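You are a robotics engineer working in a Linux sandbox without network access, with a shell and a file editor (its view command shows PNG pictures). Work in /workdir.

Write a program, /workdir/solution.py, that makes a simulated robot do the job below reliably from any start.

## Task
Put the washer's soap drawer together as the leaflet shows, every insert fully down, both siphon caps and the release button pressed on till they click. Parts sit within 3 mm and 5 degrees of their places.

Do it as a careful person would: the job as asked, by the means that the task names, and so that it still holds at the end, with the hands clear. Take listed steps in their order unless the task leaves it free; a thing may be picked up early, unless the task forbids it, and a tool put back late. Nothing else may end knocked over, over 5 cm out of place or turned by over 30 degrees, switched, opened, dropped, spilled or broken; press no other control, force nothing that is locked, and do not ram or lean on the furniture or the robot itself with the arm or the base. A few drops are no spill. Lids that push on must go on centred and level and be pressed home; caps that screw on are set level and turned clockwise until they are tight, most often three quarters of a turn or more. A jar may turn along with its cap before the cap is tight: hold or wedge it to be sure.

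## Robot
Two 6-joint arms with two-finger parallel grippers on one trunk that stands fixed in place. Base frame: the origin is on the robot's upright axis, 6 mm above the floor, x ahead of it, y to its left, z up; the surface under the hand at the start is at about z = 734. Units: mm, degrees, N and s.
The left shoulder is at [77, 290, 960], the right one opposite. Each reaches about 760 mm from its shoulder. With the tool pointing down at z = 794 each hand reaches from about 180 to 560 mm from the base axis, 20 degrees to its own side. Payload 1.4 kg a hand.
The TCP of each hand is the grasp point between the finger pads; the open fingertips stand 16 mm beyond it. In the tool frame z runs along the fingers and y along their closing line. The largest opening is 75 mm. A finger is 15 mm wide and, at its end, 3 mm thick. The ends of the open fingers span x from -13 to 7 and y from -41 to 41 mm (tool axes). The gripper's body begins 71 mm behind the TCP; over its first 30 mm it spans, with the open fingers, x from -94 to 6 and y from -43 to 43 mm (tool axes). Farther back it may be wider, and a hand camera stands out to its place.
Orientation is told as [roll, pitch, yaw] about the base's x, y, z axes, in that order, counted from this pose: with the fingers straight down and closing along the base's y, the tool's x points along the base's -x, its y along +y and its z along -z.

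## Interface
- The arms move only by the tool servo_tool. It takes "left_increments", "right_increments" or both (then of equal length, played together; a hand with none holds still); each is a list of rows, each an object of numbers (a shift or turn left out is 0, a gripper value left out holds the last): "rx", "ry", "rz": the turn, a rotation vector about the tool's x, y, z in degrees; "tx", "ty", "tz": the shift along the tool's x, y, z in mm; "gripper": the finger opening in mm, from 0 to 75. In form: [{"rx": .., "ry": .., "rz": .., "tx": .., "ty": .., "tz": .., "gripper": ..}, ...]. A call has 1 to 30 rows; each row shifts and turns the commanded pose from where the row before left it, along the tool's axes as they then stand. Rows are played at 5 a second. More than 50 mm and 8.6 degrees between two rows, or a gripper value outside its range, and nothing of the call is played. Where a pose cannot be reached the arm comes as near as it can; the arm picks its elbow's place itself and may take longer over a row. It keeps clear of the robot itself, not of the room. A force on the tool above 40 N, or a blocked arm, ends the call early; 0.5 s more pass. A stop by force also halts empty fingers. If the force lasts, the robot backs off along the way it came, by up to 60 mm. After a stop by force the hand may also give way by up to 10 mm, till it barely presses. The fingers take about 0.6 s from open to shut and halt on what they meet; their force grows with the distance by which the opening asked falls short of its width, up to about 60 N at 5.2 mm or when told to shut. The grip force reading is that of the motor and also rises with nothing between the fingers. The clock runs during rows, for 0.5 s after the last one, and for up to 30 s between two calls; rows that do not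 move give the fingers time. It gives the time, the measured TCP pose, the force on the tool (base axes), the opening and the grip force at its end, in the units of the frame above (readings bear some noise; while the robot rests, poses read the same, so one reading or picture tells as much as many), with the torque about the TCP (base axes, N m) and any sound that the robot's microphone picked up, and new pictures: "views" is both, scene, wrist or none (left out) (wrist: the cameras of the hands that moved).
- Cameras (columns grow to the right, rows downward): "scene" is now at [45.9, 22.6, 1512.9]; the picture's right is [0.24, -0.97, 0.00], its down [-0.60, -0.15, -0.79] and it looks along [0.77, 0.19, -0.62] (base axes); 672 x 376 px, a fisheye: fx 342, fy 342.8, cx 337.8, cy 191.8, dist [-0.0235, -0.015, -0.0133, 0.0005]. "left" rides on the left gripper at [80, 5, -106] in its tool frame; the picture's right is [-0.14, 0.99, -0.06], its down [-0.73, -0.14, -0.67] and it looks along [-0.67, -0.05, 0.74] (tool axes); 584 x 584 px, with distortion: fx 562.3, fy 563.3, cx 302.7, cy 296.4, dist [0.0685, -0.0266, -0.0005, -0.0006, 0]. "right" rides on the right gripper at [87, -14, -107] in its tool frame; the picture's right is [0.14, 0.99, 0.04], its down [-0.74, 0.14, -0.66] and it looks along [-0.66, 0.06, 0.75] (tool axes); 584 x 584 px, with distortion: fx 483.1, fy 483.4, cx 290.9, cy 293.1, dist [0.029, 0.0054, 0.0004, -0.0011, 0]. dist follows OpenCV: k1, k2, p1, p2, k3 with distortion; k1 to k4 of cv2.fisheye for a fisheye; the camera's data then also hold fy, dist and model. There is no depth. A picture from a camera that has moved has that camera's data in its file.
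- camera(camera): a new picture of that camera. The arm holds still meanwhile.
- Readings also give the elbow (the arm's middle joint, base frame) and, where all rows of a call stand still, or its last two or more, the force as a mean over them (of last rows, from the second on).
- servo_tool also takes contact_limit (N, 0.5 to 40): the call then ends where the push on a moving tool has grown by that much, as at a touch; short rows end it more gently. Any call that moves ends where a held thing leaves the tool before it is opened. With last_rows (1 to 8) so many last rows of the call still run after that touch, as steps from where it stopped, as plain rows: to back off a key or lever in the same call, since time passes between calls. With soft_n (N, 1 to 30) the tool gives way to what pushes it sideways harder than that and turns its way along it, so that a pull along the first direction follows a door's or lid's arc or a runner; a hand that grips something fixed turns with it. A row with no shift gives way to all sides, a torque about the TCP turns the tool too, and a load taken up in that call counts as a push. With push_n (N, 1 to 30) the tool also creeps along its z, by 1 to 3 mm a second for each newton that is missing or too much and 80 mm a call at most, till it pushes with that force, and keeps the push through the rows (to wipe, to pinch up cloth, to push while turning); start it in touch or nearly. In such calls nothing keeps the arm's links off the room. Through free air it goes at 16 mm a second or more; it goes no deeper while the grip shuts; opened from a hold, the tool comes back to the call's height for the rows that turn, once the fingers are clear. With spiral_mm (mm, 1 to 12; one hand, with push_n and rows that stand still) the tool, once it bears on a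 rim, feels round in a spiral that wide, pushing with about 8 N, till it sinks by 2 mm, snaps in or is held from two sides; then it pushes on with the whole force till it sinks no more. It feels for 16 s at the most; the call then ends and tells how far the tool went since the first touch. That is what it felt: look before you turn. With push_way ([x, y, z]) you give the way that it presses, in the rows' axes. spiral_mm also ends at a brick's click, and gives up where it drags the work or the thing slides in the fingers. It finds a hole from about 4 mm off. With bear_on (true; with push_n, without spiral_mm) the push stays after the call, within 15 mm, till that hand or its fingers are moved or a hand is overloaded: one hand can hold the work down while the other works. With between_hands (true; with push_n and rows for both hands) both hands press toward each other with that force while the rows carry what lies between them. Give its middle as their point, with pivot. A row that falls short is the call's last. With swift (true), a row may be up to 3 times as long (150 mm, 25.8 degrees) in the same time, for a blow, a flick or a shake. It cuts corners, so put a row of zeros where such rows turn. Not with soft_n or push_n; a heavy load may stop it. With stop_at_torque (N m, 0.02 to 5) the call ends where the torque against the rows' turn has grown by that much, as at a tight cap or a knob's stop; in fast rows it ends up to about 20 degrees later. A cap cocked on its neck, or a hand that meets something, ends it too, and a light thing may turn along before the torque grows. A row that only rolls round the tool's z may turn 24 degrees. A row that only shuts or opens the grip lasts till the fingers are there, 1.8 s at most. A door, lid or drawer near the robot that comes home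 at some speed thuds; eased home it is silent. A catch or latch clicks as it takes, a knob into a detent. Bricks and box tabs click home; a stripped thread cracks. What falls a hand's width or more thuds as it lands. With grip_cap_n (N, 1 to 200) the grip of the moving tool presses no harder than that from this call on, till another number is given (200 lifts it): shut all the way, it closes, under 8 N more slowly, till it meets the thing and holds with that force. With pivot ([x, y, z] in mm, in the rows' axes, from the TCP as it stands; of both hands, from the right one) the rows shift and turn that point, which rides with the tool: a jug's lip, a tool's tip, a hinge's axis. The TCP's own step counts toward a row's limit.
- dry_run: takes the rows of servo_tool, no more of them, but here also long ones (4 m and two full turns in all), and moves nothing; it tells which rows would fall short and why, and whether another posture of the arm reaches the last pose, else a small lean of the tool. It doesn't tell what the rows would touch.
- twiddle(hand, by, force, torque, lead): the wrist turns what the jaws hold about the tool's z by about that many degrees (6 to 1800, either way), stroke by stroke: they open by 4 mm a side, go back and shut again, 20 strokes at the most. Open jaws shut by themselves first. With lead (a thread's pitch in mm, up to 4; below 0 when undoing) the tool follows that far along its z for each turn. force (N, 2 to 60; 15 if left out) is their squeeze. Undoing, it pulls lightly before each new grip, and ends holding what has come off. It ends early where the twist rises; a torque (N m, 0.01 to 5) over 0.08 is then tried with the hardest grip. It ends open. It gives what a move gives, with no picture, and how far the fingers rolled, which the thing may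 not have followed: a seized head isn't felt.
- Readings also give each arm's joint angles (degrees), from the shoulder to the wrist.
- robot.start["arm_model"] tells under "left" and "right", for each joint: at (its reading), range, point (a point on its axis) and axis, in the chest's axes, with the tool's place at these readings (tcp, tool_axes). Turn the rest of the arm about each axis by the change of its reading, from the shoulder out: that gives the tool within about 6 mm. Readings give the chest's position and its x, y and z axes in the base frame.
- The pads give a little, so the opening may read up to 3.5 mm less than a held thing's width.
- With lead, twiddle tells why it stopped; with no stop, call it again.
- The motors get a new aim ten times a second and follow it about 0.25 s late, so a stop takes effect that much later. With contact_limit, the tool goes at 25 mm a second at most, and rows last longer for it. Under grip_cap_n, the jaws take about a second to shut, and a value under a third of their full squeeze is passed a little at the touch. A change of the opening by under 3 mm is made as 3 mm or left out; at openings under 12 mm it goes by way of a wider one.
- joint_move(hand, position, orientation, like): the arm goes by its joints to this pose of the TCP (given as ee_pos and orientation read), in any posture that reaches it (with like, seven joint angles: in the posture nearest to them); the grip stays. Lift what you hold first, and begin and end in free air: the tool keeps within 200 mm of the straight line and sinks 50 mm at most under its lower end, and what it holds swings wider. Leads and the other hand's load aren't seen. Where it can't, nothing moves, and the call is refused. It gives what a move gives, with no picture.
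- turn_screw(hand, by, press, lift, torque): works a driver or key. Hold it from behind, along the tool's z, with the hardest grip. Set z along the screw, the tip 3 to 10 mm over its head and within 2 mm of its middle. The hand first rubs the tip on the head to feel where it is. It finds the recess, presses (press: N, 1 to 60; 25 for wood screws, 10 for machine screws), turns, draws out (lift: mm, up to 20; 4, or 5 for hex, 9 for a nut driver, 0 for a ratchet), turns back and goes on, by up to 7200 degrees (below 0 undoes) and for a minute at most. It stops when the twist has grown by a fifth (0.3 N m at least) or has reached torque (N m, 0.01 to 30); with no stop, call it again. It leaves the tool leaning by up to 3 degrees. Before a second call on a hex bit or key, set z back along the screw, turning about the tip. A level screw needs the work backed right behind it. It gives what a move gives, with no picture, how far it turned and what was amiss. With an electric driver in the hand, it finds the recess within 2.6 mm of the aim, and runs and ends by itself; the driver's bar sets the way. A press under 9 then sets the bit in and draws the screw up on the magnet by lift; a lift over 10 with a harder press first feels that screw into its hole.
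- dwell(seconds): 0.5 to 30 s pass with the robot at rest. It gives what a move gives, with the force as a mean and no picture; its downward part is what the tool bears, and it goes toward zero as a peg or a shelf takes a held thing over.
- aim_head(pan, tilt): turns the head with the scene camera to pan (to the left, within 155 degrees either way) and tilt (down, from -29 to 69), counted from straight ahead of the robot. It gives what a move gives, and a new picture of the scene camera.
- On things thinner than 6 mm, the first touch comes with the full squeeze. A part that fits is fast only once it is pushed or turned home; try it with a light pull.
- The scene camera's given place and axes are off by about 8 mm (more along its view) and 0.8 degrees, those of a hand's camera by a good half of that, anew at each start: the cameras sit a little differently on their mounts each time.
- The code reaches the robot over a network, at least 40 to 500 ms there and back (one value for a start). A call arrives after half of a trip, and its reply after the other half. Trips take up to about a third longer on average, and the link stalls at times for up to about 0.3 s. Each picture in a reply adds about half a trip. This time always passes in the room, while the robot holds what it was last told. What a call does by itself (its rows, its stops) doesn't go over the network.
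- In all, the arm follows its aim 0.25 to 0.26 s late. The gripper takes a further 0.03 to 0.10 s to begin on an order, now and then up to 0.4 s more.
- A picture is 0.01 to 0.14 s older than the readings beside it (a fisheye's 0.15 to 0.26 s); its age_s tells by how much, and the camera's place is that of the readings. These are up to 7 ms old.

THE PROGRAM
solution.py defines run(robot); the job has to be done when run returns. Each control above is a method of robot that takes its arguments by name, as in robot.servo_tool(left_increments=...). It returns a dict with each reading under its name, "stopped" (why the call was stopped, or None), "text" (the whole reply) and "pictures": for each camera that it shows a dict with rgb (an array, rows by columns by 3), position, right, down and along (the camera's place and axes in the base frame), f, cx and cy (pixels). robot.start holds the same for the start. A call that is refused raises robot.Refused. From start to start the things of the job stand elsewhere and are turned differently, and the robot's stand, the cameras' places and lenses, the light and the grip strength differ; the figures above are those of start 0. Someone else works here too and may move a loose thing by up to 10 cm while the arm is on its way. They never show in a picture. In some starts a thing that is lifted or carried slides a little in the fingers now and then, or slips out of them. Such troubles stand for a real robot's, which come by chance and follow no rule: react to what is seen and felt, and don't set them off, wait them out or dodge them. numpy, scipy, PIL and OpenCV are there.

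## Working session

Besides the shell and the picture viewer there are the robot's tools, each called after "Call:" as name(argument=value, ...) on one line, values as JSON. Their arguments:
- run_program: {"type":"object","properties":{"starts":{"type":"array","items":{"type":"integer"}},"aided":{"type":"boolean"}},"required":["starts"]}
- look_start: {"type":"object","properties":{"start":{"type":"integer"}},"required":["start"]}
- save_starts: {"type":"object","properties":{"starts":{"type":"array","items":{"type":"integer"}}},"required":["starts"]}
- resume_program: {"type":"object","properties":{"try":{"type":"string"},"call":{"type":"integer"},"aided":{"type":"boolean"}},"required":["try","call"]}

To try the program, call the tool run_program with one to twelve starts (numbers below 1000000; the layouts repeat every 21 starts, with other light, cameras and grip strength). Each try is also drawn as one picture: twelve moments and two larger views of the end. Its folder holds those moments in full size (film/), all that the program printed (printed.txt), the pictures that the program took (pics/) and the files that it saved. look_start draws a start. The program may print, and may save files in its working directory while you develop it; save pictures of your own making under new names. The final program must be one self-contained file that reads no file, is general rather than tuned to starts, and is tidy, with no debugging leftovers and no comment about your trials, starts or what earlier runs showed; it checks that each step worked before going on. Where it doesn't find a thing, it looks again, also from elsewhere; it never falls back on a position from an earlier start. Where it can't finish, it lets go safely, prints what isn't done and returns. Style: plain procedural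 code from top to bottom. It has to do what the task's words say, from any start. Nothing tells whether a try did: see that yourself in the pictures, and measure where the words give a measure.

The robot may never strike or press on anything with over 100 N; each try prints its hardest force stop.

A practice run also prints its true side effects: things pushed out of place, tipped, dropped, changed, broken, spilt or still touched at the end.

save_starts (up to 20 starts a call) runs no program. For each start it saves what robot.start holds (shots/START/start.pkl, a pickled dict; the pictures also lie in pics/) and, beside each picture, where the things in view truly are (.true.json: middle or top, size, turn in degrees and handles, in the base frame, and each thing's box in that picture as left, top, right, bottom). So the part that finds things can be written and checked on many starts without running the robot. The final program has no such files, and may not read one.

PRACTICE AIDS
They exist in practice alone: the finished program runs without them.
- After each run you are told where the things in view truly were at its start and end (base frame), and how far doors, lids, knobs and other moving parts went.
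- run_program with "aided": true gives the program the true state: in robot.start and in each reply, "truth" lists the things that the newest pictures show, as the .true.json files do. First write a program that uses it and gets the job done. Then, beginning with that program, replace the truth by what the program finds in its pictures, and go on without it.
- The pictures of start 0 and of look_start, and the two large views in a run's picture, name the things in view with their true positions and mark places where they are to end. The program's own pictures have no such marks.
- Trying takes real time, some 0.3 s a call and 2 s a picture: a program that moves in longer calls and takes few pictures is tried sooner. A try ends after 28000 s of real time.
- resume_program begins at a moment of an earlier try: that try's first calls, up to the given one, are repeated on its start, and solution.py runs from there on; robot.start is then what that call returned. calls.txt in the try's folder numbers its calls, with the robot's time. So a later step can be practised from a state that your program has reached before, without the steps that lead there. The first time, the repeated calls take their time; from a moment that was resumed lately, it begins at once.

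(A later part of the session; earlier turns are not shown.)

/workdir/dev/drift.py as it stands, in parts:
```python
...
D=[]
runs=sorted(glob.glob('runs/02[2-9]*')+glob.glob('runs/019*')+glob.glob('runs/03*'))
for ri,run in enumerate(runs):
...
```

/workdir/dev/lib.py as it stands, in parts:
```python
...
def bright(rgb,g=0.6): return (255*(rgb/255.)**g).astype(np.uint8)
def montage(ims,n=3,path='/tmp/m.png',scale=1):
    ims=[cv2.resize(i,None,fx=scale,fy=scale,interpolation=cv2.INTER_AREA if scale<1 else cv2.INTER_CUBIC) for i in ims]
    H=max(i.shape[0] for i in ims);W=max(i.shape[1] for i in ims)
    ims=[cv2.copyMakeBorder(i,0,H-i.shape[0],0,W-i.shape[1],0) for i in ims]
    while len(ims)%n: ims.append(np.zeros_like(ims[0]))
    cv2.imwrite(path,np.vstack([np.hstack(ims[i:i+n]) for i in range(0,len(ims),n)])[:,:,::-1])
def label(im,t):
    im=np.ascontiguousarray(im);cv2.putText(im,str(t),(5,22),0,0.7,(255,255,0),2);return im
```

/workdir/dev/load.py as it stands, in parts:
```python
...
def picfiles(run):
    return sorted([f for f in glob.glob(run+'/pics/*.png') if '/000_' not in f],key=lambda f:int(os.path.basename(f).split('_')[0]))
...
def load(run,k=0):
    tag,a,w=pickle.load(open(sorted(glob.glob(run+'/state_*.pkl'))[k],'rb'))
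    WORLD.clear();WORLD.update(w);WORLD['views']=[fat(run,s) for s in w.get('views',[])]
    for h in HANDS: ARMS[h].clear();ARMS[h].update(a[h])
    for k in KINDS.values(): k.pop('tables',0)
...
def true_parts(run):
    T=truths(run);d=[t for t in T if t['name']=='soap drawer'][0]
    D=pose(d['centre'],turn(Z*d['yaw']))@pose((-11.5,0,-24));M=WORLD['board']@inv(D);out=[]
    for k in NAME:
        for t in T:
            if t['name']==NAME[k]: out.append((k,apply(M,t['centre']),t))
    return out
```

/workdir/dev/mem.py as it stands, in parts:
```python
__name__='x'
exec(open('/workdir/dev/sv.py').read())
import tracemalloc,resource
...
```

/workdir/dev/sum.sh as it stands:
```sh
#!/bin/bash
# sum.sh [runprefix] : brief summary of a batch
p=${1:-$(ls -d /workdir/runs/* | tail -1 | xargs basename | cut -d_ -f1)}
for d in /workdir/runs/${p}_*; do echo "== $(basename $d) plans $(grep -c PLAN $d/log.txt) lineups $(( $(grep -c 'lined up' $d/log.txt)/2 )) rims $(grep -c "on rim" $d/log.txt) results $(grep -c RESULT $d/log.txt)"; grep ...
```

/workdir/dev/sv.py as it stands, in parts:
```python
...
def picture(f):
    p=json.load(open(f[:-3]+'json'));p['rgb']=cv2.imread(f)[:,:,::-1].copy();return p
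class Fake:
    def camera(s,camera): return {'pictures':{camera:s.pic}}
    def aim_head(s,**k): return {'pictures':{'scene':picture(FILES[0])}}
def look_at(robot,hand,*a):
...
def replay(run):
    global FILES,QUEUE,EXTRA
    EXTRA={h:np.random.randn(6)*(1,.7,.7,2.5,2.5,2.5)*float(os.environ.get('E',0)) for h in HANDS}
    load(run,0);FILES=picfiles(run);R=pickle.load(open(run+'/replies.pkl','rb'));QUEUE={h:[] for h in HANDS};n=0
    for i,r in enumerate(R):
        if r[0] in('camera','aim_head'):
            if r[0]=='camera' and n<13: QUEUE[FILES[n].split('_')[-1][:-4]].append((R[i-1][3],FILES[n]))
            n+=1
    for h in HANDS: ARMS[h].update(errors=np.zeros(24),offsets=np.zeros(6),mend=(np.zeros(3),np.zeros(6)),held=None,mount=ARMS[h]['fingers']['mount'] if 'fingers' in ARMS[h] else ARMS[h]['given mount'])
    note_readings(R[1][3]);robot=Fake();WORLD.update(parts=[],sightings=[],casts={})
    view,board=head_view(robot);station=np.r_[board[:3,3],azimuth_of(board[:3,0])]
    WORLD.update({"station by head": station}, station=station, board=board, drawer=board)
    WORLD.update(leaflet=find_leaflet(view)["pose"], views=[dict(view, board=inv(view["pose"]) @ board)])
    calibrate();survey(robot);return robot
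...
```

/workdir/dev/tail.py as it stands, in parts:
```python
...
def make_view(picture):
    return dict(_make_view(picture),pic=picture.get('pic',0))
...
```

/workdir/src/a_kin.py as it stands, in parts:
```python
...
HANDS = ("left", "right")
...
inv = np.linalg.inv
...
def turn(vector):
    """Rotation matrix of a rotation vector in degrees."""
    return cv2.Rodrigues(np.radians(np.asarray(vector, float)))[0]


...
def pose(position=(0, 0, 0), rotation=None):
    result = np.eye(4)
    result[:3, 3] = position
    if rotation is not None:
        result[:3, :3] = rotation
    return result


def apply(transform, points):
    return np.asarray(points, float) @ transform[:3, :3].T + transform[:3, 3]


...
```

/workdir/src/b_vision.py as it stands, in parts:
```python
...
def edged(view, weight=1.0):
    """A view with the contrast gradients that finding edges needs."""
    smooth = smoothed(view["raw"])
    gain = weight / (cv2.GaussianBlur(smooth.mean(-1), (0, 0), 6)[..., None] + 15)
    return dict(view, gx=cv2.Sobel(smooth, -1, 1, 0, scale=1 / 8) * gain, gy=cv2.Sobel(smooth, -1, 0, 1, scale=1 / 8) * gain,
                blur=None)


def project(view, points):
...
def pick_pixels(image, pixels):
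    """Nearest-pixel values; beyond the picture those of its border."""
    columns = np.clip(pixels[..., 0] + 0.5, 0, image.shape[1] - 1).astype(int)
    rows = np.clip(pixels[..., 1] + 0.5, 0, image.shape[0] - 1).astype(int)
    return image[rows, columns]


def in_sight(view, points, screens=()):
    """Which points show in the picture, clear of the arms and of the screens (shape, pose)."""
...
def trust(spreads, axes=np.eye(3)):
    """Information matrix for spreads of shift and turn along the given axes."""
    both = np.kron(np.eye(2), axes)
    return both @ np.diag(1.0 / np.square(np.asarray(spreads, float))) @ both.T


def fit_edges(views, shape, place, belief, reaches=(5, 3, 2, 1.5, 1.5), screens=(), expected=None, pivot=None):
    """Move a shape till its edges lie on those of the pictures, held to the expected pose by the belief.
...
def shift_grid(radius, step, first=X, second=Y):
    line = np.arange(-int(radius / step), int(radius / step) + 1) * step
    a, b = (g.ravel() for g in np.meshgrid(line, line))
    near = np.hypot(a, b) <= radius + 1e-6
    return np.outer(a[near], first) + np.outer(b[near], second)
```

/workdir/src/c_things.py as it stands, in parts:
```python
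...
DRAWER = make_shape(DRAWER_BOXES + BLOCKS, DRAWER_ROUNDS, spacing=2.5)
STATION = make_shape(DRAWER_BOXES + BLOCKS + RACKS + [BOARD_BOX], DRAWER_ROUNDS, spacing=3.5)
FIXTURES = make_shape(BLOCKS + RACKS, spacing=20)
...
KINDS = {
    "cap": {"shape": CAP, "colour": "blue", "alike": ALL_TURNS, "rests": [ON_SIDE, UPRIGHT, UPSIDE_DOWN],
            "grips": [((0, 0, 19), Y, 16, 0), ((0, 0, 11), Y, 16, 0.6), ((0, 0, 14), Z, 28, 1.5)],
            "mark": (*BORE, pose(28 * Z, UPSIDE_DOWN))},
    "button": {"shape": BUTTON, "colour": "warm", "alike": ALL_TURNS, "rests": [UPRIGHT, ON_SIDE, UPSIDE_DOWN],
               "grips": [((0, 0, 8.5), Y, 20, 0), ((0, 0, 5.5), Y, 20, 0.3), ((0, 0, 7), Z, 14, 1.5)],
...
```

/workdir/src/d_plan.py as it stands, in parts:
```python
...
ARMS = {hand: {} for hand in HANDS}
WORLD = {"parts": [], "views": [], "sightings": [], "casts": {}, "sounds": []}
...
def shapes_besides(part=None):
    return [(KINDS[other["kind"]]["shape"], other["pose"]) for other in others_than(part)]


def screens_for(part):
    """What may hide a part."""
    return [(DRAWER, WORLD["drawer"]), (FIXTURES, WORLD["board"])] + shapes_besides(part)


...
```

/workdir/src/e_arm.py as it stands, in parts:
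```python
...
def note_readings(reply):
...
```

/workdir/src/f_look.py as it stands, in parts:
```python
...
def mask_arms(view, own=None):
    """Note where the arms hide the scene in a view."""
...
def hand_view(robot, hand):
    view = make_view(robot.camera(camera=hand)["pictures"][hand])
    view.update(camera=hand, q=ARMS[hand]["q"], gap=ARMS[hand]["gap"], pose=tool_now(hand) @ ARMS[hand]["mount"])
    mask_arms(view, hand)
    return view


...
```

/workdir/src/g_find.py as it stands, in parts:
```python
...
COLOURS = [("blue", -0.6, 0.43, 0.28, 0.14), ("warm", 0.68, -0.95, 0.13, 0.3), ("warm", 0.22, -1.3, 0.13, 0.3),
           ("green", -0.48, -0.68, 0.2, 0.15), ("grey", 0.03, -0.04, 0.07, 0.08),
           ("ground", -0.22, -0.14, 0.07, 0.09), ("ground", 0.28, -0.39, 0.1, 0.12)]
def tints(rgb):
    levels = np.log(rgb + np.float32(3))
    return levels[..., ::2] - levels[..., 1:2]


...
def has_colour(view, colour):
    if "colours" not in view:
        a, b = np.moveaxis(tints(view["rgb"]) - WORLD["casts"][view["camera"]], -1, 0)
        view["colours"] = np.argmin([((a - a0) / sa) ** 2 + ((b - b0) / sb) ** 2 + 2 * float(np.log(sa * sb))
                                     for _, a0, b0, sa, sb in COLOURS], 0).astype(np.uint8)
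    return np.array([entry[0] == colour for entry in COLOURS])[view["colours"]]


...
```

Call:
run_program(starts=[1009,1010,1014,1017,1018,1019,1020,1021,1022,1024,1026,1029], aided=true)

```text
start 1009: the program ran to its end; ended at 819 s after 476 calls; force stops 0; side effects: none; picture: runs/030_start1009/film.png
truly, at the start (base frame, mm): grey divider middle [454.0, 224.0, 785.0], turned 97.0 degrees; green liquid gate middle [558.0, 236.0, 785.0], turned 97.0 degrees; yellow strainer middle [426.0, -277.0, 779.0], turned 109.0 degrees; blue grille middle [627.0, -194.0, 765.0], turned 32.0 degrees; front panel middle [444.0, 279.0, 787.0], turned -46.0 degrees; blue siphon cap middle [658.0, 280.0, 749.0], turned -6.0 degrees; blue siphon cap middle [558.0, -153.0, 761.0], turned 157.0 degrees; orange release button middle [518.0, -164.0, 761.0], turned 38.0 degrees
truly, at the end (base frame, mm): grey divider middle [535.0, 12.0, 789.0], turned 97.0 degrees; green liquid gate middle [473.0, 30.0, 789.0], turned 97.0 degrees; yellow strainer middle [487.0, -80.0, 789.0], turned 97.0 degrees; blue grille middle [541.0, -44.0, 805.0], turned 97.0 degrees; front panel middle [490.0, 128.0, 788.0], turned -83.0 degrees; blue siphon cap middle [527.0, 69.0, 776.0], turned -179.0 degrees
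The soap drawer is put together.
calls 476 pics 109 sim 819 real 1206 wait 832 mem 244

start 1010: the program ran to its end; ended at 817 s after 479 calls; force stops 0; side effects: none; picture: runs/030_start1010/film.png
truly, at the start (base frame, mm): grey divider middle [557.0, 159.0, 786.0], turned 80.0 degrees; green liquid gate middle [447.0, 152.0, 786.0], turned 93.0 degrees; yellow strainer middle [428.0, -378.0, 786.0], turned 99.0 degrees; blue grille middle [633.0, -352.0, 767.0], turned 12.0 degrees; front panel middle [507.0, 271.0, 788.0], turned -65.0 degrees; blue siphon cap middle [566.0, 236.0, 763.0], turned 128.0 degrees; blue siphon cap middle [514.0, 104.0, 763.0], turned -147.0 degrees; orange release button middle [400.0, -313.0, 750.0], turned -117.0 degrees; soap drawer middle [485.0, -57.0, 779.0], turned -87.0 degrees; drawer work board middle [525.0, -43.0, 756.0], turned -87.0 degrees
truly, at the end (base frame, mm): grey divider middle [514.0, -44.0, 790.0], turned 93.0 degrees; green liquid gate middle [454.0, -22.0, 790.0], turned 93.0 degrees; yellow strainer middle [460.0, -132.0, 790.0], turned 93.0 degrees; blue grille middle [518.0, -99.0, 807.0], turned 93.0 degrees; front panel middle [477.0, 75.0, 789.0], turned -87.0 degrees; blue siphon cap middle [511.0, 14.0, 777.0], turned 178.0 degrees; orange release button middle [493.0, -173.0, 798.0], turned 149.0 degrees
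The soap drawer is put together.
calls 479 pics 111 sim 817 real 1216 wait 832 mem 243

start 1014: the program ran to its end; ended at 1292 s after 598 calls; force stops 0; side effects: none; picture: runs/030_start1014/film.png
truly, at the start (base frame, mm): grey divider middle [448.0, 190.0, 777.0], turned 100.0 degrees; green liquid gate middle [547.0, 151.0, 777.0], turned 73.0 degrees; yellow strainer middle [489.0, -285.0, 777.0], turned 40.0 degrees; blue grille middle [583.0, -380.0, 757.0], turned -27.0 degrees; front panel middle [602.0, 282.0, 779.0], turned -19.0 degrees; blue siphon cap middle [414.0, 112.0, 754.0], turned -88.0 degrees; orange release button middle [446.0, -435.0, 741.0], turned 44.0 degrees
truly, at the end (base frame, mm): grey divider middle [507.0, -47.0, 781.0], turned 91.0 degrees; green liquid gate middle [448.0, -23.0, 781.0], turned 91.0 degrees; yellow strainer middle [450.0, -133.0, 781.0], turned 91.0 degrees; blue grille middle [507.0, -102.0, 797.0], turned 91.0 degrees; front panel middle [476.0, 73.0, 780.0], turned -89.0 degrees; blue siphon cap middle [506.0, 11.0, 768.0], turned -91.0 degrees; orange release button middle [480.0, -176.0, 789.0], turned -24.0 degrees
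The soap drawer is put together.
calls 598 pics 133 sim 1291 real 1631 wait 1224 mem 243

start 1017: the program ran to its end; ended at 873 s after 436 calls; force stops 0; side effects: none; picture: runs/030_start1017/film.png
truly, at the start (base frame, mm): grey divider middle [457.0, 84.0, 776.0], turned 79.0 degrees; green liquid gate middle [564.0, 32.0, 776.0], turned 69.0 degrees; yellow strainer middle [438.0, -344.0, 776.0], turned 66.0 degrees; blue grille middle [489.0, -485.0, 757.0], turned -44.0 degrees; front panel middle [499.0, 176.0, 778.0], turned -115.0 degrees; blue siphon cap middle [588.0, -302.0, 753.0], turned 50.0 degrees; orange release button middle [403.0, -472.0, 752.0], turned -7.0 degrees; soap drawer middle [454.0, -169.0, 769.0], turned -94.0 degrees; drawer work board middle [495.0, -160.0, 746.0], turned -94.0 degrees
truly, at the end (base frame, mm): grey divider middle [484.0, -159.0, 780.0], turned 86.0 degrees; green liquid gate middle [427.0, -131.0, 780.0], turned 86.0 degrees; yellow strainer middle [419.0, -240.0, 780.0], turned 86.0 degrees; blue grille middle [480.0, -215.0, 797.0], turned 86.0 degrees; front panel middle [462.0, -37.0, 779.0], turned -94.0 degrees; blue siphon cap middle [488.0, -102.0, 767.0], turned -88.0 degrees; orange release button middle [446.0, -285.0, 788.0], turned -48.0 degrees; soap drawer middle [454.0, -169.0, 769.0], turned -94.0 degrees; drawer work board middle [495.0, -160.0, 746.0], turned -94.0 degrees
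The soap drawer is put together.
calls 436 pics 95 sim 873 real 1206 wait 842 mem 242

start 1018: the program ran to its end; ended at 846 s after 496 calls; force stops 0; side effects: none; picture: runs/030_start1018/film.png
truly, at the start (base frame, mm): grey divider middle [553.0, 168.0, 791.0], turned -106.0 degrees; green liquid gate middle [465.0, 141.0, 791.0], turned -87.0 degrees; yellow strainer middle [327.0, -240.0, 786.0], turned 128.0 degrees; blue grille middle [535.0, -418.0, 771.0], turned -31.0 degrees; front panel middle [425.0, 230.0, 793.0], turned 109.0 degrees; blue siphon cap middle [463.0, -371.0, 768.0], turned 160.0 degrees; orange release button middle [324.0, -174.0, 755.0], turned 76.0 degrees; soap drawer middle [453.0, -73.0, 784.0], turned -96.0 degrees; drawer work board middle [494.0, -66.0, 761.0], turned -96.0 degrees
truly, at the end (base frame, mm): grey divider middle [483.0, -66.0, 795.0], turned -96.0 degrees; green liquid gate middle [427.0, -34.0, 795.0], turned -96.0 degrees; yellow strainer middle [416.0, -144.0, 795.0], turned 84.0 degrees; blue grille middle [477.0, -121.0, 811.0], turned 84.0 degrees; front panel middle [467.0, 58.0, 794.0], turned -96.0 degrees; blue siphon cap middle [490.0, -8.0, 782.0], turned 124.0 degrees; orange release button middle [440.0, -190.0, 803.0], turned -150.0 degrees
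The soap drawer is put together.
calls 496 pics 108 sim 846 real 1214 wait 842 mem 243

start 1019: the program ran to its end; ended at 949 s after 502 calls; force stops 0; side effects: none; picture: runs/030_start1019/film.png
truly, at the start (base frame, mm): grey divider middle [437.0, 199.0, 774.0], turned 74.0 degrees; green liquid gate middle [537.0, 235.0, 774.0], turned 93.0 degrees; yellow strainer middle [404.0, -360.0, 769.0], turned 78.0 degrees; blue grille middle [537.0, -275.0, 754.0], turned -122.0 degrees; front panel middle [466.0, 303.0, 776.0], turned 110.0 degrees; blue siphon cap middle [509.0, 271.0, 751.0], turned -166.0 degrees; blue siphon cap middle [625.0, -316.0, 751.0], turned 165.0 degrees; orange release button middle [394.0, -253.0, 738.0], turned -94.0 degrees; soap drawer middle [471.0, -1.0, 767.0], turned -87.0 degrees; drawer work board middle [510.0, 13.0, 744.0], turned -87.0 degrees
truly, at the end (base frame, mm): grey divider middle [499.0, 11.0, 778.0], turned 93.0 degrees; green liquid gate middle [439.0, 33.0, 778.0], turned 93.0 degrees; yellow strainer middle [447.0, -77.0, 778.0], turned 93.0 degrees; blue grille middle [503.0, -43.0, 794.0], turned -87.0 degrees; front panel middle [462.0, 130.0, 777.0], turned -87.0 degrees; blue siphon cap middle [496.0, 70.0, 765.0], turned -172.0 degrees
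The soap drawer is put together.
calls 502 pics 106 sim 948 real 1300 wait 908 mem 243

start 1020: the program ran to its end; ended at 766 s after 445 calls; force stops 0; side effects: none; picture: runs/030_start1020/film.png
truly, at the start (base frame, mm): grey divider middle [551.0, 140.0, 782.0], turned -90.0 degrees; green liquid gate middle [453.0, 171.0, 782.0], turned 85.0 degrees; yellow strainer middle [336.0, -222.0, 770.0], turned 85.0 degrees; blue grille middle [495.0, -334.0, 762.0], turned 84.0 degrees; front panel middle [417.0, 282.0, 784.0], turned 173.0 degrees; blue siphon cap middle [583.0, 197.0, 759.0], turned -31.0 degrees; blue siphon cap middle [561.0, -378.0, 759.0], turned 168.0 degrees; orange release button middle [404.0, -431.0, 746.0], turned 150.0 degrees; soap drawer middle [459.0, -61.0, 775.0], turned -95.0 degrees; drawer work board middle [499.0, -53.0, 752.0], turned -95.0 degrees
truly, at the end (base frame, mm): grey divider middle [488.0, -53.0, 786.0], turned -95.0 degrees; green liquid gate middle [432.0, -23.0, 786.0], turned 85.0 degrees; yellow strainer middle [423.0, -132.0, 786.0], turned 85.0 degrees; blue grille middle [484.0, -108.0, 802.0], turned 85.0 degrees; front panel middle [469.0, 70.0, 785.0], turned -95.0 degrees; blue siphon cap middle [494.0, 5.0, 773.0], turned 167.0 degrees
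The soap drawer is put together.
calls 445 pics 102 sim 766 real 1157 wait 787 mem 243

start 1021: the program ran to its end; ended at 751 s after 446 calls; force stops 0; side effects: none; picture: runs/030_start1021/film.png
truly, at the start (base frame, mm): grey divider middle [455.0, 158.0, 781.0], turned 93.0 degrees; yellow strainer middle [396.0, -363.0, 769.0], turned 20.0 degrees; front panel middle [422.0, 211.0, 783.0], turned -115.0 degrees; blue siphon cap middle [579.0, -241.0, 758.0], turned -49.0 degrees; orange release button middle [408.0, -221.0, 745.0], turned 21.0 degrees; soap drawer middle [494.0, -72.0, 774.0], turned -87.0 degrees; drawer work board middle [533.0, -58.0, 751.0], turned -87.0 degrees
truly, at the end (base frame, mm): grey divider middle [522.0, -59.0, 785.0], turned 93.0 degrees; green liquid gate middle [462.0, -37.0, 785.0], turned 93.0 degrees; yellow strainer middle [469.0, -147.0, 785.0], turned 93.0 degrees; blue grille middle [526.0, -115.0, 802.0], turned 93.0 degrees; front panel middle [485.0, 60.0, 784.0], turned -87.0 degrees; blue siphon cap middle [519.0, -1.0, 772.0], turned -123.0 degrees; orange release button middle [501.0, -188.0, 793.0], turned -73.0 degrees
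The soap drawer is put together.
calls 446 pics 98 sim 751 real 1100 wait 733 mem 243

start 1022: the program ran to its end; ended at 966 s after 466 calls; force stops 0; side effects: none; picture: runs/030_start1022/film.png
truly, at the start (base frame, mm): grey divider middle [542.0, 236.0, 785.0], turned -76.0 degrees; green liquid gate middle [445.0, 232.0, 785.0], turned -86.0 degrees; yellow strainer middle [492.0, -275.0, 785.0], turned 110.0 degrees; blue grille middle [615.0, -260.0, 765.0], turned -140.0 degrees; front panel middle [465.0, 327.0, 787.0], turned -88.0 degrees; blue siphon cap middle [545.0, -149.0, 762.0], turned 46.0 degrees; orange release button middle [395.0, -247.0, 749.0], turned -35.0 degrees
truly, at the end (base frame, mm): grey divider middle [502.0, 31.0, 789.0], turned -86.0 degrees; green liquid gate middle [441.0, 52.0, 789.0], turned -86.0 degrees; yellow strainer middle [449.0, -58.0, 789.0], turned 94.0 degrees; blue grille middle [505.0, -24.0, 805.0], turned -86.0 degrees; front panel middle [464.0, 149.0, 788.0], turned -86.0 degrees; blue siphon cap middle [497.0, 89.0, 776.0], turned 52.0 degrees
The soap drawer is put together.
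calls 466 pics 100 sim 966 real 1298 wait 934 mem 243

start 1024: the program ran to its end; ended at 1015 s after 502 calls; force stops 0; side effects: none; picture: runs/030_start1024/film.png
truly, at the start (base frame, mm): grey divider middle [454.0, 185.0, 775.0], turned 87.0 degrees; green liquid gate middle [559.0, 179.0, 775.0], turned -93.0 degrees; yellow strainer middle [450.0, -231.0, 775.0], turned 92.0 degrees; blue grille middle [587.0, -369.0, 755.0], turned 42.0 degrees; front panel middle [424.0, 257.0, 777.0], turned -72.0 degrees; blue siphon cap middle [612.0, 32.0, 752.0], turned -154.0 degrees; blue siphon cap middle [630.0, -190.0, 739.0], turned 14.0 degrees; orange release button middle [390.0, -344.0, 751.0], turned 80.0 degrees; soap drawer middle [466.0, -48.0, 768.0], turned -93.0 degrees; drawer work board middle [506.0, -38.0, 745.0], turned -93.0 degrees
truly, at the end (base frame, mm): grey divider middle [492.0, -38.0, 779.0], turned 87.0 degrees; yellow strainer middle [430.0, -120.0, 779.0], turned 87.0 degrees; blue grille middle [490.0, -93.0, 795.0], turned 87.0 degrees; front panel middle [419.0, 257.0, 777.0], turned -72.0 degrees; orange release button middle [378.0, -346.0, 751.0], turned 74.0 degrees
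Stopped because the fingers missed the button. Not done: release button, front panel.
calls 502 pics 113 sim 1014 real 1346 wait 900 mem 245

start 1026: the program ran to its end; ended at 789 s after 442 calls; force stops 0; side effects: none; picture: runs/030_start1026/film.png
truly, at the start (base frame, mm): grey divider middle [445.0, 179.0, 786.0], turned 95.0 degrees; yellow strainer middle [430.0, -226.0, 786.0], turned -147.0 degrees; blue grille middle [596.0, -203.0, 767.0], turned 79.0 degrees; front panel middle [532.0, 282.0, 788.0], turned -113.0 degrees; blue siphon cap middle [637.0, -105.0, 763.0], turned 122.0 degrees; blue siphon cap middle [545.0, -364.0, 763.0], turned -45.0 degrees; soap drawer middle [485.0, -29.0, 779.0], turned -86.0 degrees; drawer work board middle [524.0, -15.0, 756.0], turned -86.0 degrees
truly, at the end (base frame, mm): grey divider middle [513.0, -15.0, 790.0], turned 94.0 degrees; green liquid gate middle [452.0, 6.0, 790.0], turned 94.0 degrees; yellow strainer middle [461.0, -104.0, 790.0], turned -86.0 degrees; blue grille middle [516.0, -70.0, 807.0], turned 94.0 degrees; front panel middle [475.0, 103.0, 789.0], turned -86.0 degrees; blue siphon cap middle [509.0, 43.0, 778.0], turned -28.0 degrees; orange release button middle [492.0, -145.0, 799.0], turned 171.0 degrees
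The soap drawer is put together.
calls 442 pics 97 sim 789 real 1159 wait 783 mem 243

start 1029: the program ran to its end; ended at 903 s after 450 calls; force stops 0; side effects: none; picture: runs/030_start1029/film.png
truly, at the start (base frame, mm): grey divider middle [515.0, 223.0, 775.0], turned -86.0 degrees; green liquid gate middle [420.0, 195.0, 775.0], turned -105.0 degrees; yellow strainer middle [394.0, -291.0, 775.0], turned 13.0 degrees; blue grille middle [547.0, -324.0, 756.0], turned 18.0 degrees; front panel middle [520.0, 337.0, 777.0], turned 139.0 degrees; blue siphon cap middle [489.0, 191.0, 752.0], turned 123.0 degrees; blue siphon cap middle [555.0, -238.0, 752.0], turned -161.0 degrees; orange release button middle [466.0, -212.0, 751.0], turned -131.0 degrees; soap drawer middle [450.0, -14.0, 768.0], turned -86.0 degrees; drawer work board middle [489.0, 0.0, 745.0], turned -86.0 degrees
truly, at the end (base frame, mm): grey divider middle [478.0, -1.0, 779.0], turned -86.0 degrees; green liquid gate middle [418.0, 20.0, 779.0], turned -86.0 degrees; yellow strainer middle [426.0, -89.0, 779.0], turned 93.0 degrees; blue grille middle [482.0, -56.0, 796.0], turned 94.0 degrees; front panel middle [441.0, 118.0, 778.0], turned -86.0 degrees; blue siphon cap middle [475.0, 57.0, 766.0], turned -19.0 degrees; orange release button middle [457.0, -130.0, 787.0], turned -165.0 degrees
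The soap drawer is put together.
calls 450 pics 97 sim 903 real 1277 wait 906 mem 243
```

```bash
cd /workdir && bash dev/sum.sh | cut -c1-120; grep -n -A200 "checkpoint release button" runs/030_start1024/log.txt | grep -v "registered\|checkpoint\| end " | head -44 | cut -c1-150
```

```text
== 030_start1009 plans 11 lineups 9 rims 9 results 8
== 030_start1010 plans 12 lineups 8 rims 11 results 8
== 030_start1014 plans 14 lineups 10 rims 14 results 8
151/32 TROUBLE the cap is not where it should be
== 030_start1017 plans 11 lineups 8 rims 4 results 8
== 030_start1018 plans 14 lineups 8 rims 7 results 8
441/96 TROUBLE the fingers missed the panel
== 030_start1019 plans 13 lineups 8 rims 7 results 8
== 030_start1020 plans 11 lineups 8 rims 8 results 8
== 030_start1021 plans 11 lineups 8 rims 6 results 8
== 030_start1022 plans 12 lineups 8 rims 5 results 8
== 030_start1024 plans 15 lineups 6 rims 3 results 6
368/80 TROUBLE the fingers missed the button
371/81 TROUBLE the left arm was stopped: out of reach
400/85 TROUBLE the fingers missed the button
424/89 TROUBLE the button does not come free
430/92 TROUBLE the button is not where it should be
462/105 TROUBLE the fingers missed the button
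476/109 TROUBLE the fingers missed the button
500/113 TROUBLE the fingers missed the button
== 030_start1026 plans 12 lineups 8 rims 4 results 8
391/85 TROUBLE the fingers missed the panel
== 030_start1029 plans 12 lineups 8 rims 4 results 8
287-345/77    spot button [575. 120. 741.] [0] 0.22 0.22
288-345/77    spot button [570. 170. 741.] [0] 0.27 0.27
289-345/77    spot button [575. 145. 741.] [0] 0.21 0.21
290-345/77 inspect button 0.38 [ 0.4 -7.4 -0.6  0.  -0.   0. ]
292-347/78    spot button [575. 125. 741.] [0 1] 0.18 0.18
293-347/78    spot button [575. 170. 741.] [0 1] 0.37 0.39
294-347/78    spot button [475. 175. 741.] [1 0] 0.29 0.29
295-347/78 inspect button 0.37 [ -2.4  11.1 -28.1 -54.7  73.5  83.5]
297-349/79    spot button [570. 170. 741.] [0 2 1] 0.24 0.24
298-349/79    spot button [475. 175. 741.] [1 2 0] 0.27 0.27
299-349/79    spot button [535. 170. 741.] [0 1 2] 0.37 0.4
302-349/79 inspect button 0.37 [ 28.8 -10.5 -15.5  20.9 -14.9 168.4]
305-349/79   plan cost 14.53
306-349/79 PLAN release button button left False False 46.0 [-9, -10] [536.3 184.2 748.9] [333.5  -6.1 739. ]
308-353/80   descend [-1.8 -0.4  4.5] 3.83
309-363/80   sloping 29.0 [-3.2  0.6  7.4  0.4  0.5 -0.3] [-5.1  2.2  3.7]
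310-365/80   sloping 24.6 [-1.9 -0.1  8.1  0.2  0.2 -0.3] [-6.2  0.7  5.7]
311-366/80 gripped 0.0 [-10.2  -1.1  13.1  -0.1   2.1  -0.5]
312-368/80 TROUBLE the fingers missed the button
315-370/81    spot button [445. 220. 741.] [0] 0.39 0.39
316-370/81    spot button [620.  65. 741.] [0] 0.43 0.58
317-370/81 inspect button 0.43 [-79.  -97.1 -50.1  23.   -7.7 -79.1]
318-371/81 TROUBLE the left arm was stopped: out of reach
321-375/82    spot button [565. 170. 741.] [0] 0.37 0.38
322-375/82    spot button [535. 175. 741.] [0] 0.28 0.29
323-375/82    spot button [515. 140. 741.] [0] 0.06 0.07
324-375/82 inspect button 0.37 [ 61.4  90.3   2.2   0.1  23.5 -62.4]
326-377/83    spot button [515. 145. 741.] [0 1] 0.07 0.08
327-377/83    spot button [545. 175. 741.] [1 0] 0.37 0.56
328-377/83    spot button [570. 175. 741.] [1 0] 0.3 0.4
329-377/83 inspect button 0.37 [ -24.3    5.6  -15.4 -116.7   49.4  -95. ]
331-379/84    spot button [535. 175. 741.] [2 1 0] 0.32 0.34
332-379/84    spot button [510. 145. 741.] [2 0 1] 0.05 0.06
333-379/84    spot button [560. 170. 741.] [2 1 0] 0.26 0.28
335-379/84 inspect button 0.43 [-0.2  0.1  0.1 -0.1  0.   0.1]
336-379/84   plan cost 25.26
337-379/84 PLAN release button button left False False 46.0 [0, -20] [545.8 183.8 745.3] [ 320. -140.  743.]
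339-383/85   descend [-0.9  1.3 10.5] 10.7
340-395/85   sloping 29.8 [-3.8  3.1 12.7 -1.   0.8 -0. ] [-6.4  0.6  6. ]
341-397/85   sloping 29.2 [-3.1  3.4 13.3 -1.1  0.7 -0.6] [ 1.7 -0.6  6.5]
342-398/85 gripped 29.0 [-3.1  3.4 13.3 -1.1  0.7 -0.7]
343-400/85 TROUBLE the fingers missed the button
346-402/86    spot button [575. 135. 741.] [0] 0.19 0.19
347-402/86    spot button [575. 160. 741.] [0] 0.38 0.5
```

```bash
cd /workdir && sed -n 1,60p runs/030_start1024/log.txt | grep "spot" | cut -c1-100; cat > dev/col.py <<'EOF'
exec(open('/workdir/dev/load.py').read())
run=sys.argv[1];load(run,0);print(WORLD['casts']);ims=[]
PAL={'blue':(0,0,255),'warm':(255,128,0),'green':(0,255,0),'grey':(200,200,200),'ground':(60,40,20)}
for n in sys.argv[2:]:
    f=picfiles(run)[int(n)-1];p=json.load(open(f[:-3]+'json'));p['rgb']=cv2.imread(f)[:,:,::-1].copy()
    v=dict(make_view(p),camera=f.split('_')[-1][:-4]);has_colour(v,'warm')
    m=np.array([PAL[c[0]] for c in COLOURS],np.uint8)[v['colours']]
    ims+=[label(cv2.resize(bright(p['rgb']),(400,400))[::-1,::-1].copy(),n),cv2.resize(m,(400,400))[::-1,::-1].copy()]
montage(ims,4)
EOF
python dev/col.py runs/030_start1024 1 7 8 11 12 77
```

```text
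29/13    spot grille [ 595. -355.  741.] [12 10 11] 0.77 0.77
29/13    spot strainer [ 445. -230.  741.] [10  6 12] 0.71 0.71
29/13    spot gate [560. 180. 741.] [5 3 4] 0.67 0.67
29/13    spot panel [445. 270. 741.] [3 4 5] 0.58 0.58
29/13    spot divider [455. 185. 741.] [5 4 3] 0.71 0.71
29/13    spot cap [ 630. -185.  729.] [ 8  9 10] 0.62 0.62
29/13    spot cap [610.  35. 741.] [2 8 6] 0.66 0.66
29/13    spot button [530. 185. 741.] [4 3 5] 0.48 0.48
{'left': array([-0.1, -0.1], dtype=float32), 'right': array([-0.1, -0. ], dtype=float32), 'scene': array([-0.1,  0.1], dtype=float32)}
```

View /tmp/m.png

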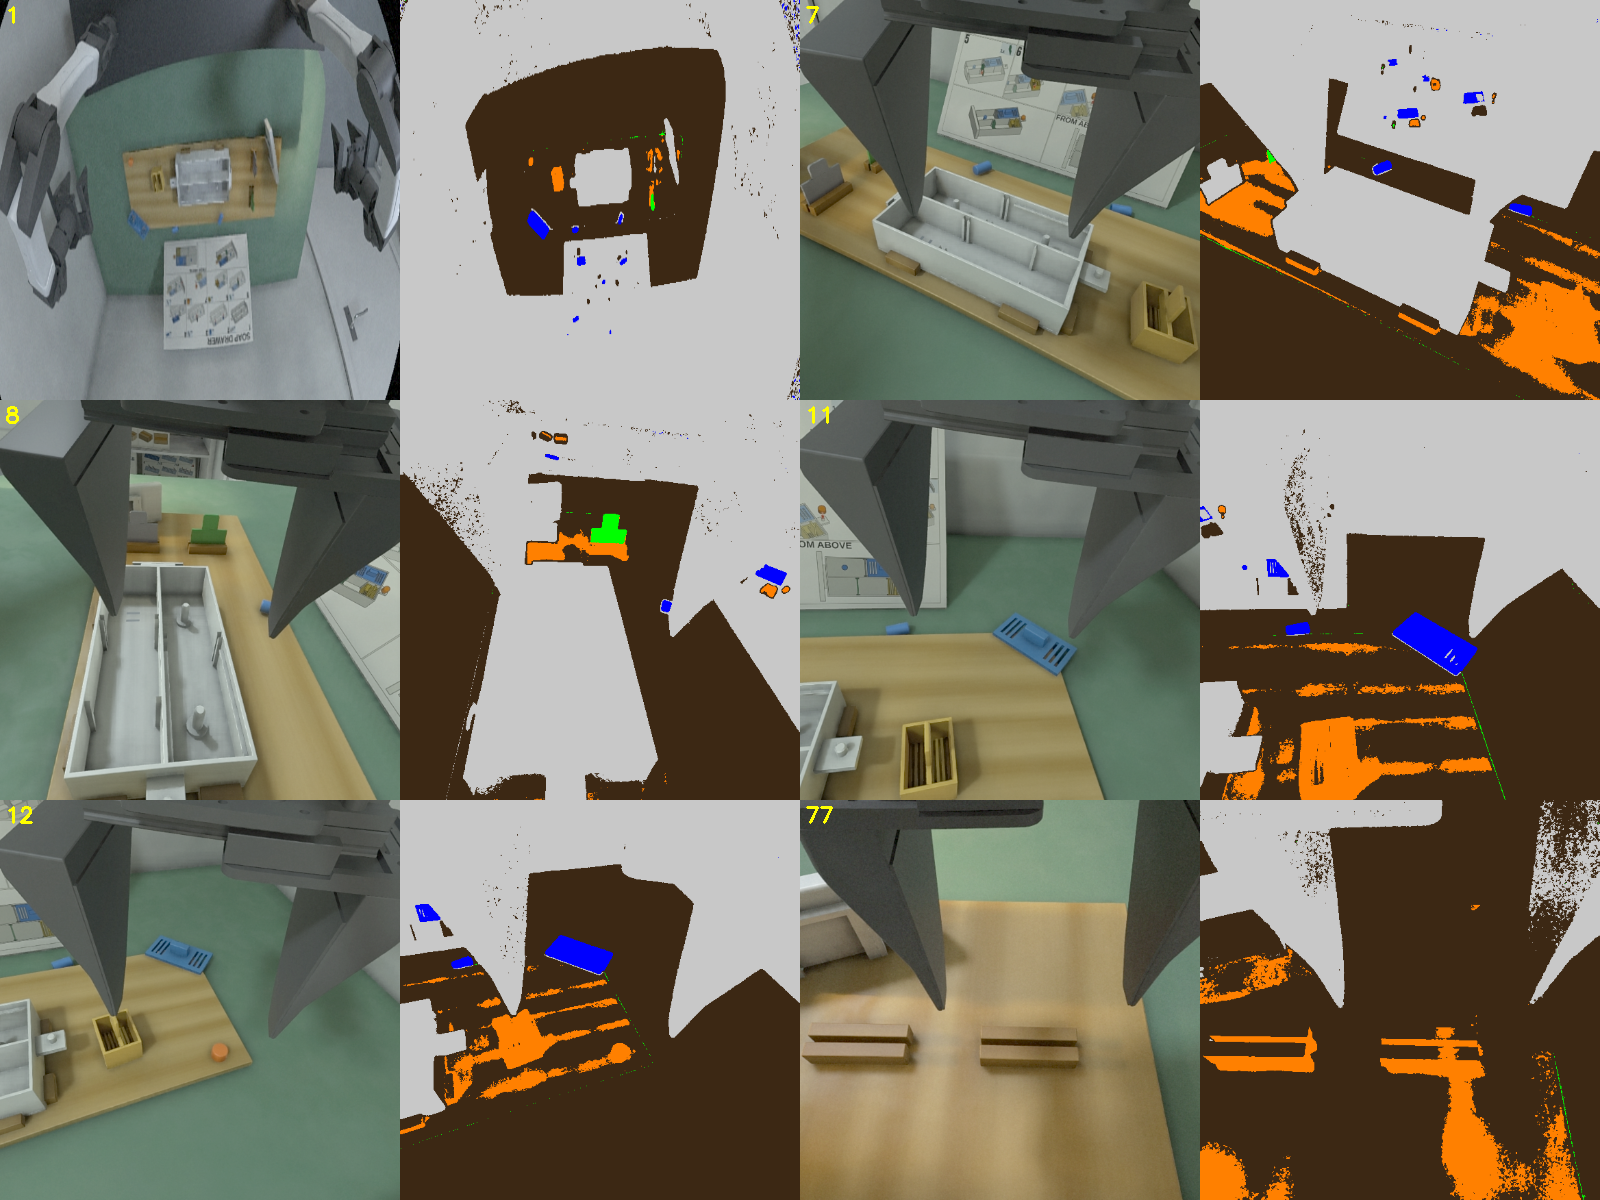

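```bash
cd /workdir && cat > dev/coldata.py <<'EOF'
__name__='x'
exec(open('/workdir/dev/sv.py').read())
def survey_views(run):
    load(run,0);FILES=picfiles(run);R=pickle.load(open(run+'/replies.pkl','rb'));n=0;views=[];robot=Fake()
    for h in HANDS: ARMS[h]['mend']=(np.zeros(3),np.zeros(6))
    for i,r in enumerate(R):
        if r[0] in('camera','aim_head'):
            if n>=13: break
            if r[0]=='camera':
                note_readings(R[i-1][3]);robot.pic=picture(FILES[n]);views.append(hand_view(robot,FILES[n].split('_')[-1][:-4]))
            else:
                note_readings(R[1][3]);v=dict(make_view(picture(FILES[n])),camera='scene');mask_arms(v)
                s=WORLD['station by head'];fit=fit_edges([edged(v)],STATION,pose(s[:3],turn(Z*s[3])),trust([20,20,15,1,1,5]),(5,4,3,2,2,1.5))
                v['pose']=WORLD['board']@inv(fit['pose'])@v['pose'];views.append(v)
            n+=1
    return views
if len(sys.argv)==1:
    out=pickle.load(open('/tmp/col.pkl','rb')) if os.path.exists('/tmp/col.pkl') else {}
    for run in sorted(glob.glob('runs/02[2-9]*')+glob.glob('runs/03*')+glob.glob('runs/019*')):
        s=int(run.split('start')[1])
        if s in out or not os.path.exists(run+'/replies.pkl') or not os.path.exists(run+'/state_0029.pkl'): continue
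        views=survey_views(run);D={}
        if s==1024:
            c=[c for k,c,t in true_parts(run) if k=='button'][0];WORLD['parts'][-1]['pose']=pose(c-7*Z)
        for v in views:
            t=tints(v['rgb'])-WORLD['casts'][v['camera']];t=np.dstack([t,v['rgb'].mean(-1),np.full(t.shape[:2],['scene','left','right'].index(v['camera']))])
            def add(name,pts,screens):
                D.setdefault(name,[]).append(pick_pixels(t,project(v,pts[in_sight(v,pts,screens)])))
            for p in WORLD['parts']:
                S=KINDS[p['kind']]['shape'];add(p['kind'],apply(p['pose'],S['middle']+(S['filling']-S['middle'])*0.7),screens_for(p))
            add('board',apply(WORLD['board'],shift_grid(110,10)*(3,1,0)+(0,40,0)),screens_for(None))
            add('rack',apply(WORLD['board'],np.array([np.linspace(b[::2]+3,b[1::2]-3,6) for b in FIXTURES['boxes']]).reshape(-1,3)),[(DRAWER,WORLD['drawer'])]+shapes_besides())
            g=shift_grid(450,30)*(1,.6,0);g=g[(np.abs(g[:,0])>370)|(g[:,1]<-100)]-12*Z
            add('table',apply(WORLD['board'],g),screens_for(None))
        out[s]={k:np.vstack(x) for k,x in D.items()}
    pickle.dump(out,open('/tmp/col.pkl','wb'))
EOF
time python dev/coldata.py; cat > dev/colplot.py <<'EOF'
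import pickle,numpy as np,cv2,sys
out=pickle.load(open('/tmp/col.pkl','rb'));print(len(out))
C={'board':(40,90,140),'rack':(0,0,0),'table':(120,120,0),'strainer':(0,220,220),'button':(0,0,255),'gate':(0,200,0),'cap':(255,0,0),'grille':(255,100,100),'divider':(128,128,128),'panel':(200,0,200)}
def xy(p,S): return (((p[...,:2]+(1.0,2.0))/(2.1,2.8))*(S[0],S[1])).astype(int)
im=np.full((900,700,3),255,np.uint8)
for a in np.arange(-1,1.1,.2): x=xy(np.array([a,0]),(700,900))[0];cv2.line(im,(x,0),(x,900),(230,)*3);cv2.putText(im,'%.1f'%a,(x,12),0,.4,(0,0,0))
for b in np.arange(-2,.8,.2): y=xy(np.array([0,b]),(700,900))[1];cv2.line(im,(0,y),(700,y),(230,)*3);cv2.putText(im,'%.1f'%b,(0,y),0,.4,(0,0,0))
for s,D in out.items():
    for k,x in D.items():
        for cam in range(3):
            y=x[x[:,3]==cam]
            if len(y)>10: cv2.circle(im,tuple(xy(np.median(y,0),(700,900)).tolist()),3,C[k],1 if cam==0 else -1)
order=sorted(out,key=lambda s:np.median(out[s]['board'][:,1]));tiles=[]
for s in order[:6]+sorted(out,key=lambda s:-np.median(out[s]['board'][:,0]))[:3]:
    t=np.full((300,250,3),255,np.uint8);cv2.rectangle(t,(0,0),(249,299),(0,0,0));cv2.putText(t,str(s),(3,14),0,.5,(0,0,0))
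    for k in C:
        p=xy(out[s][k],(250,300));p=p[(p>=0).all(1)&(p<(250,300)).all(1)];t[p[:,1],p[:,0]]=C[k]
    tiles.append(t)
cv2.imwrite('/tmp/m.png',np.hstack([im,np.vstack([np.hstack(tiles[i:i+3]) for i in (0,3,6)])]))
EOF
python dev/colplot.py
```

```text
1068
real	0m40.010s
user	0m39.289s
sys	0m0.329s
Traceback (most recent call last):
  File "/workdir/dev/colplot.py", line 8, in <module>
    for s,D in out.items():
               ^^^^^^^^^
AttributeError: 'list' object has no attribute 'items'
```

View /tmp/m.png

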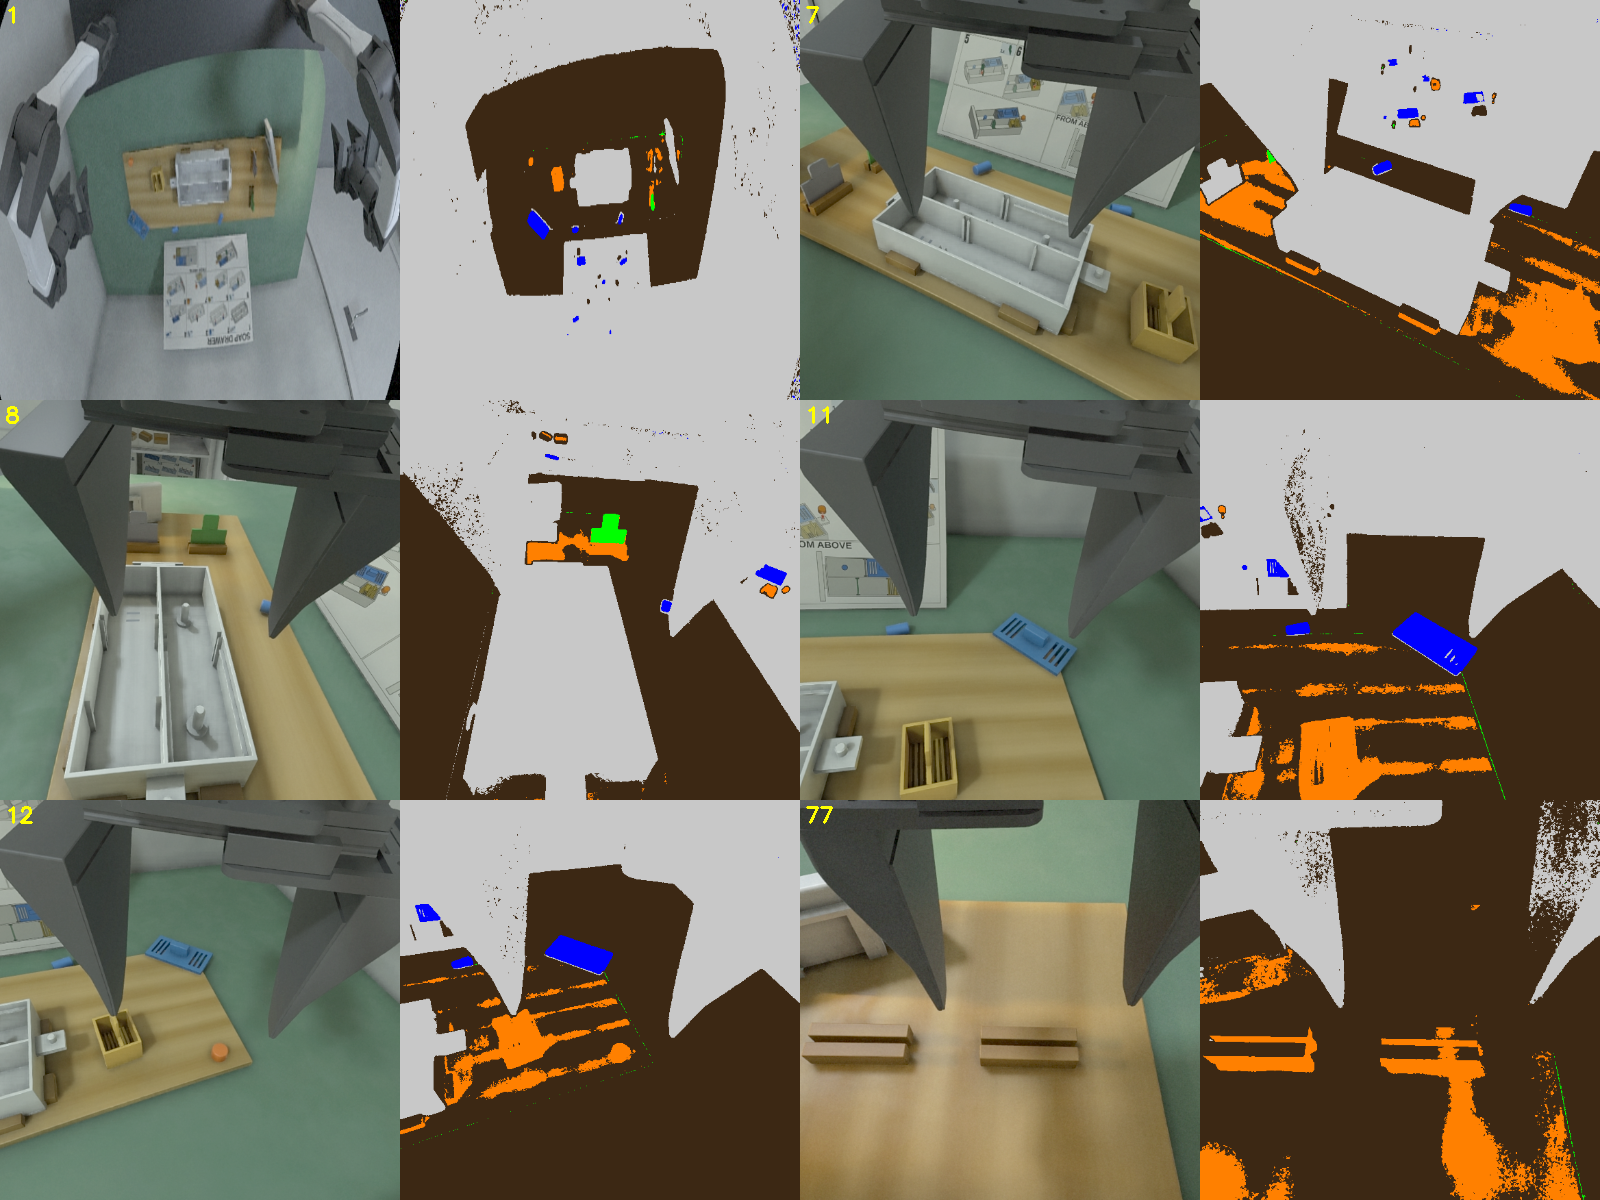

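```bash
cd /workdir && rm /tmp/col.pkl && python dev/coldata.py && python dev/colplot.py
```

```text
55
```

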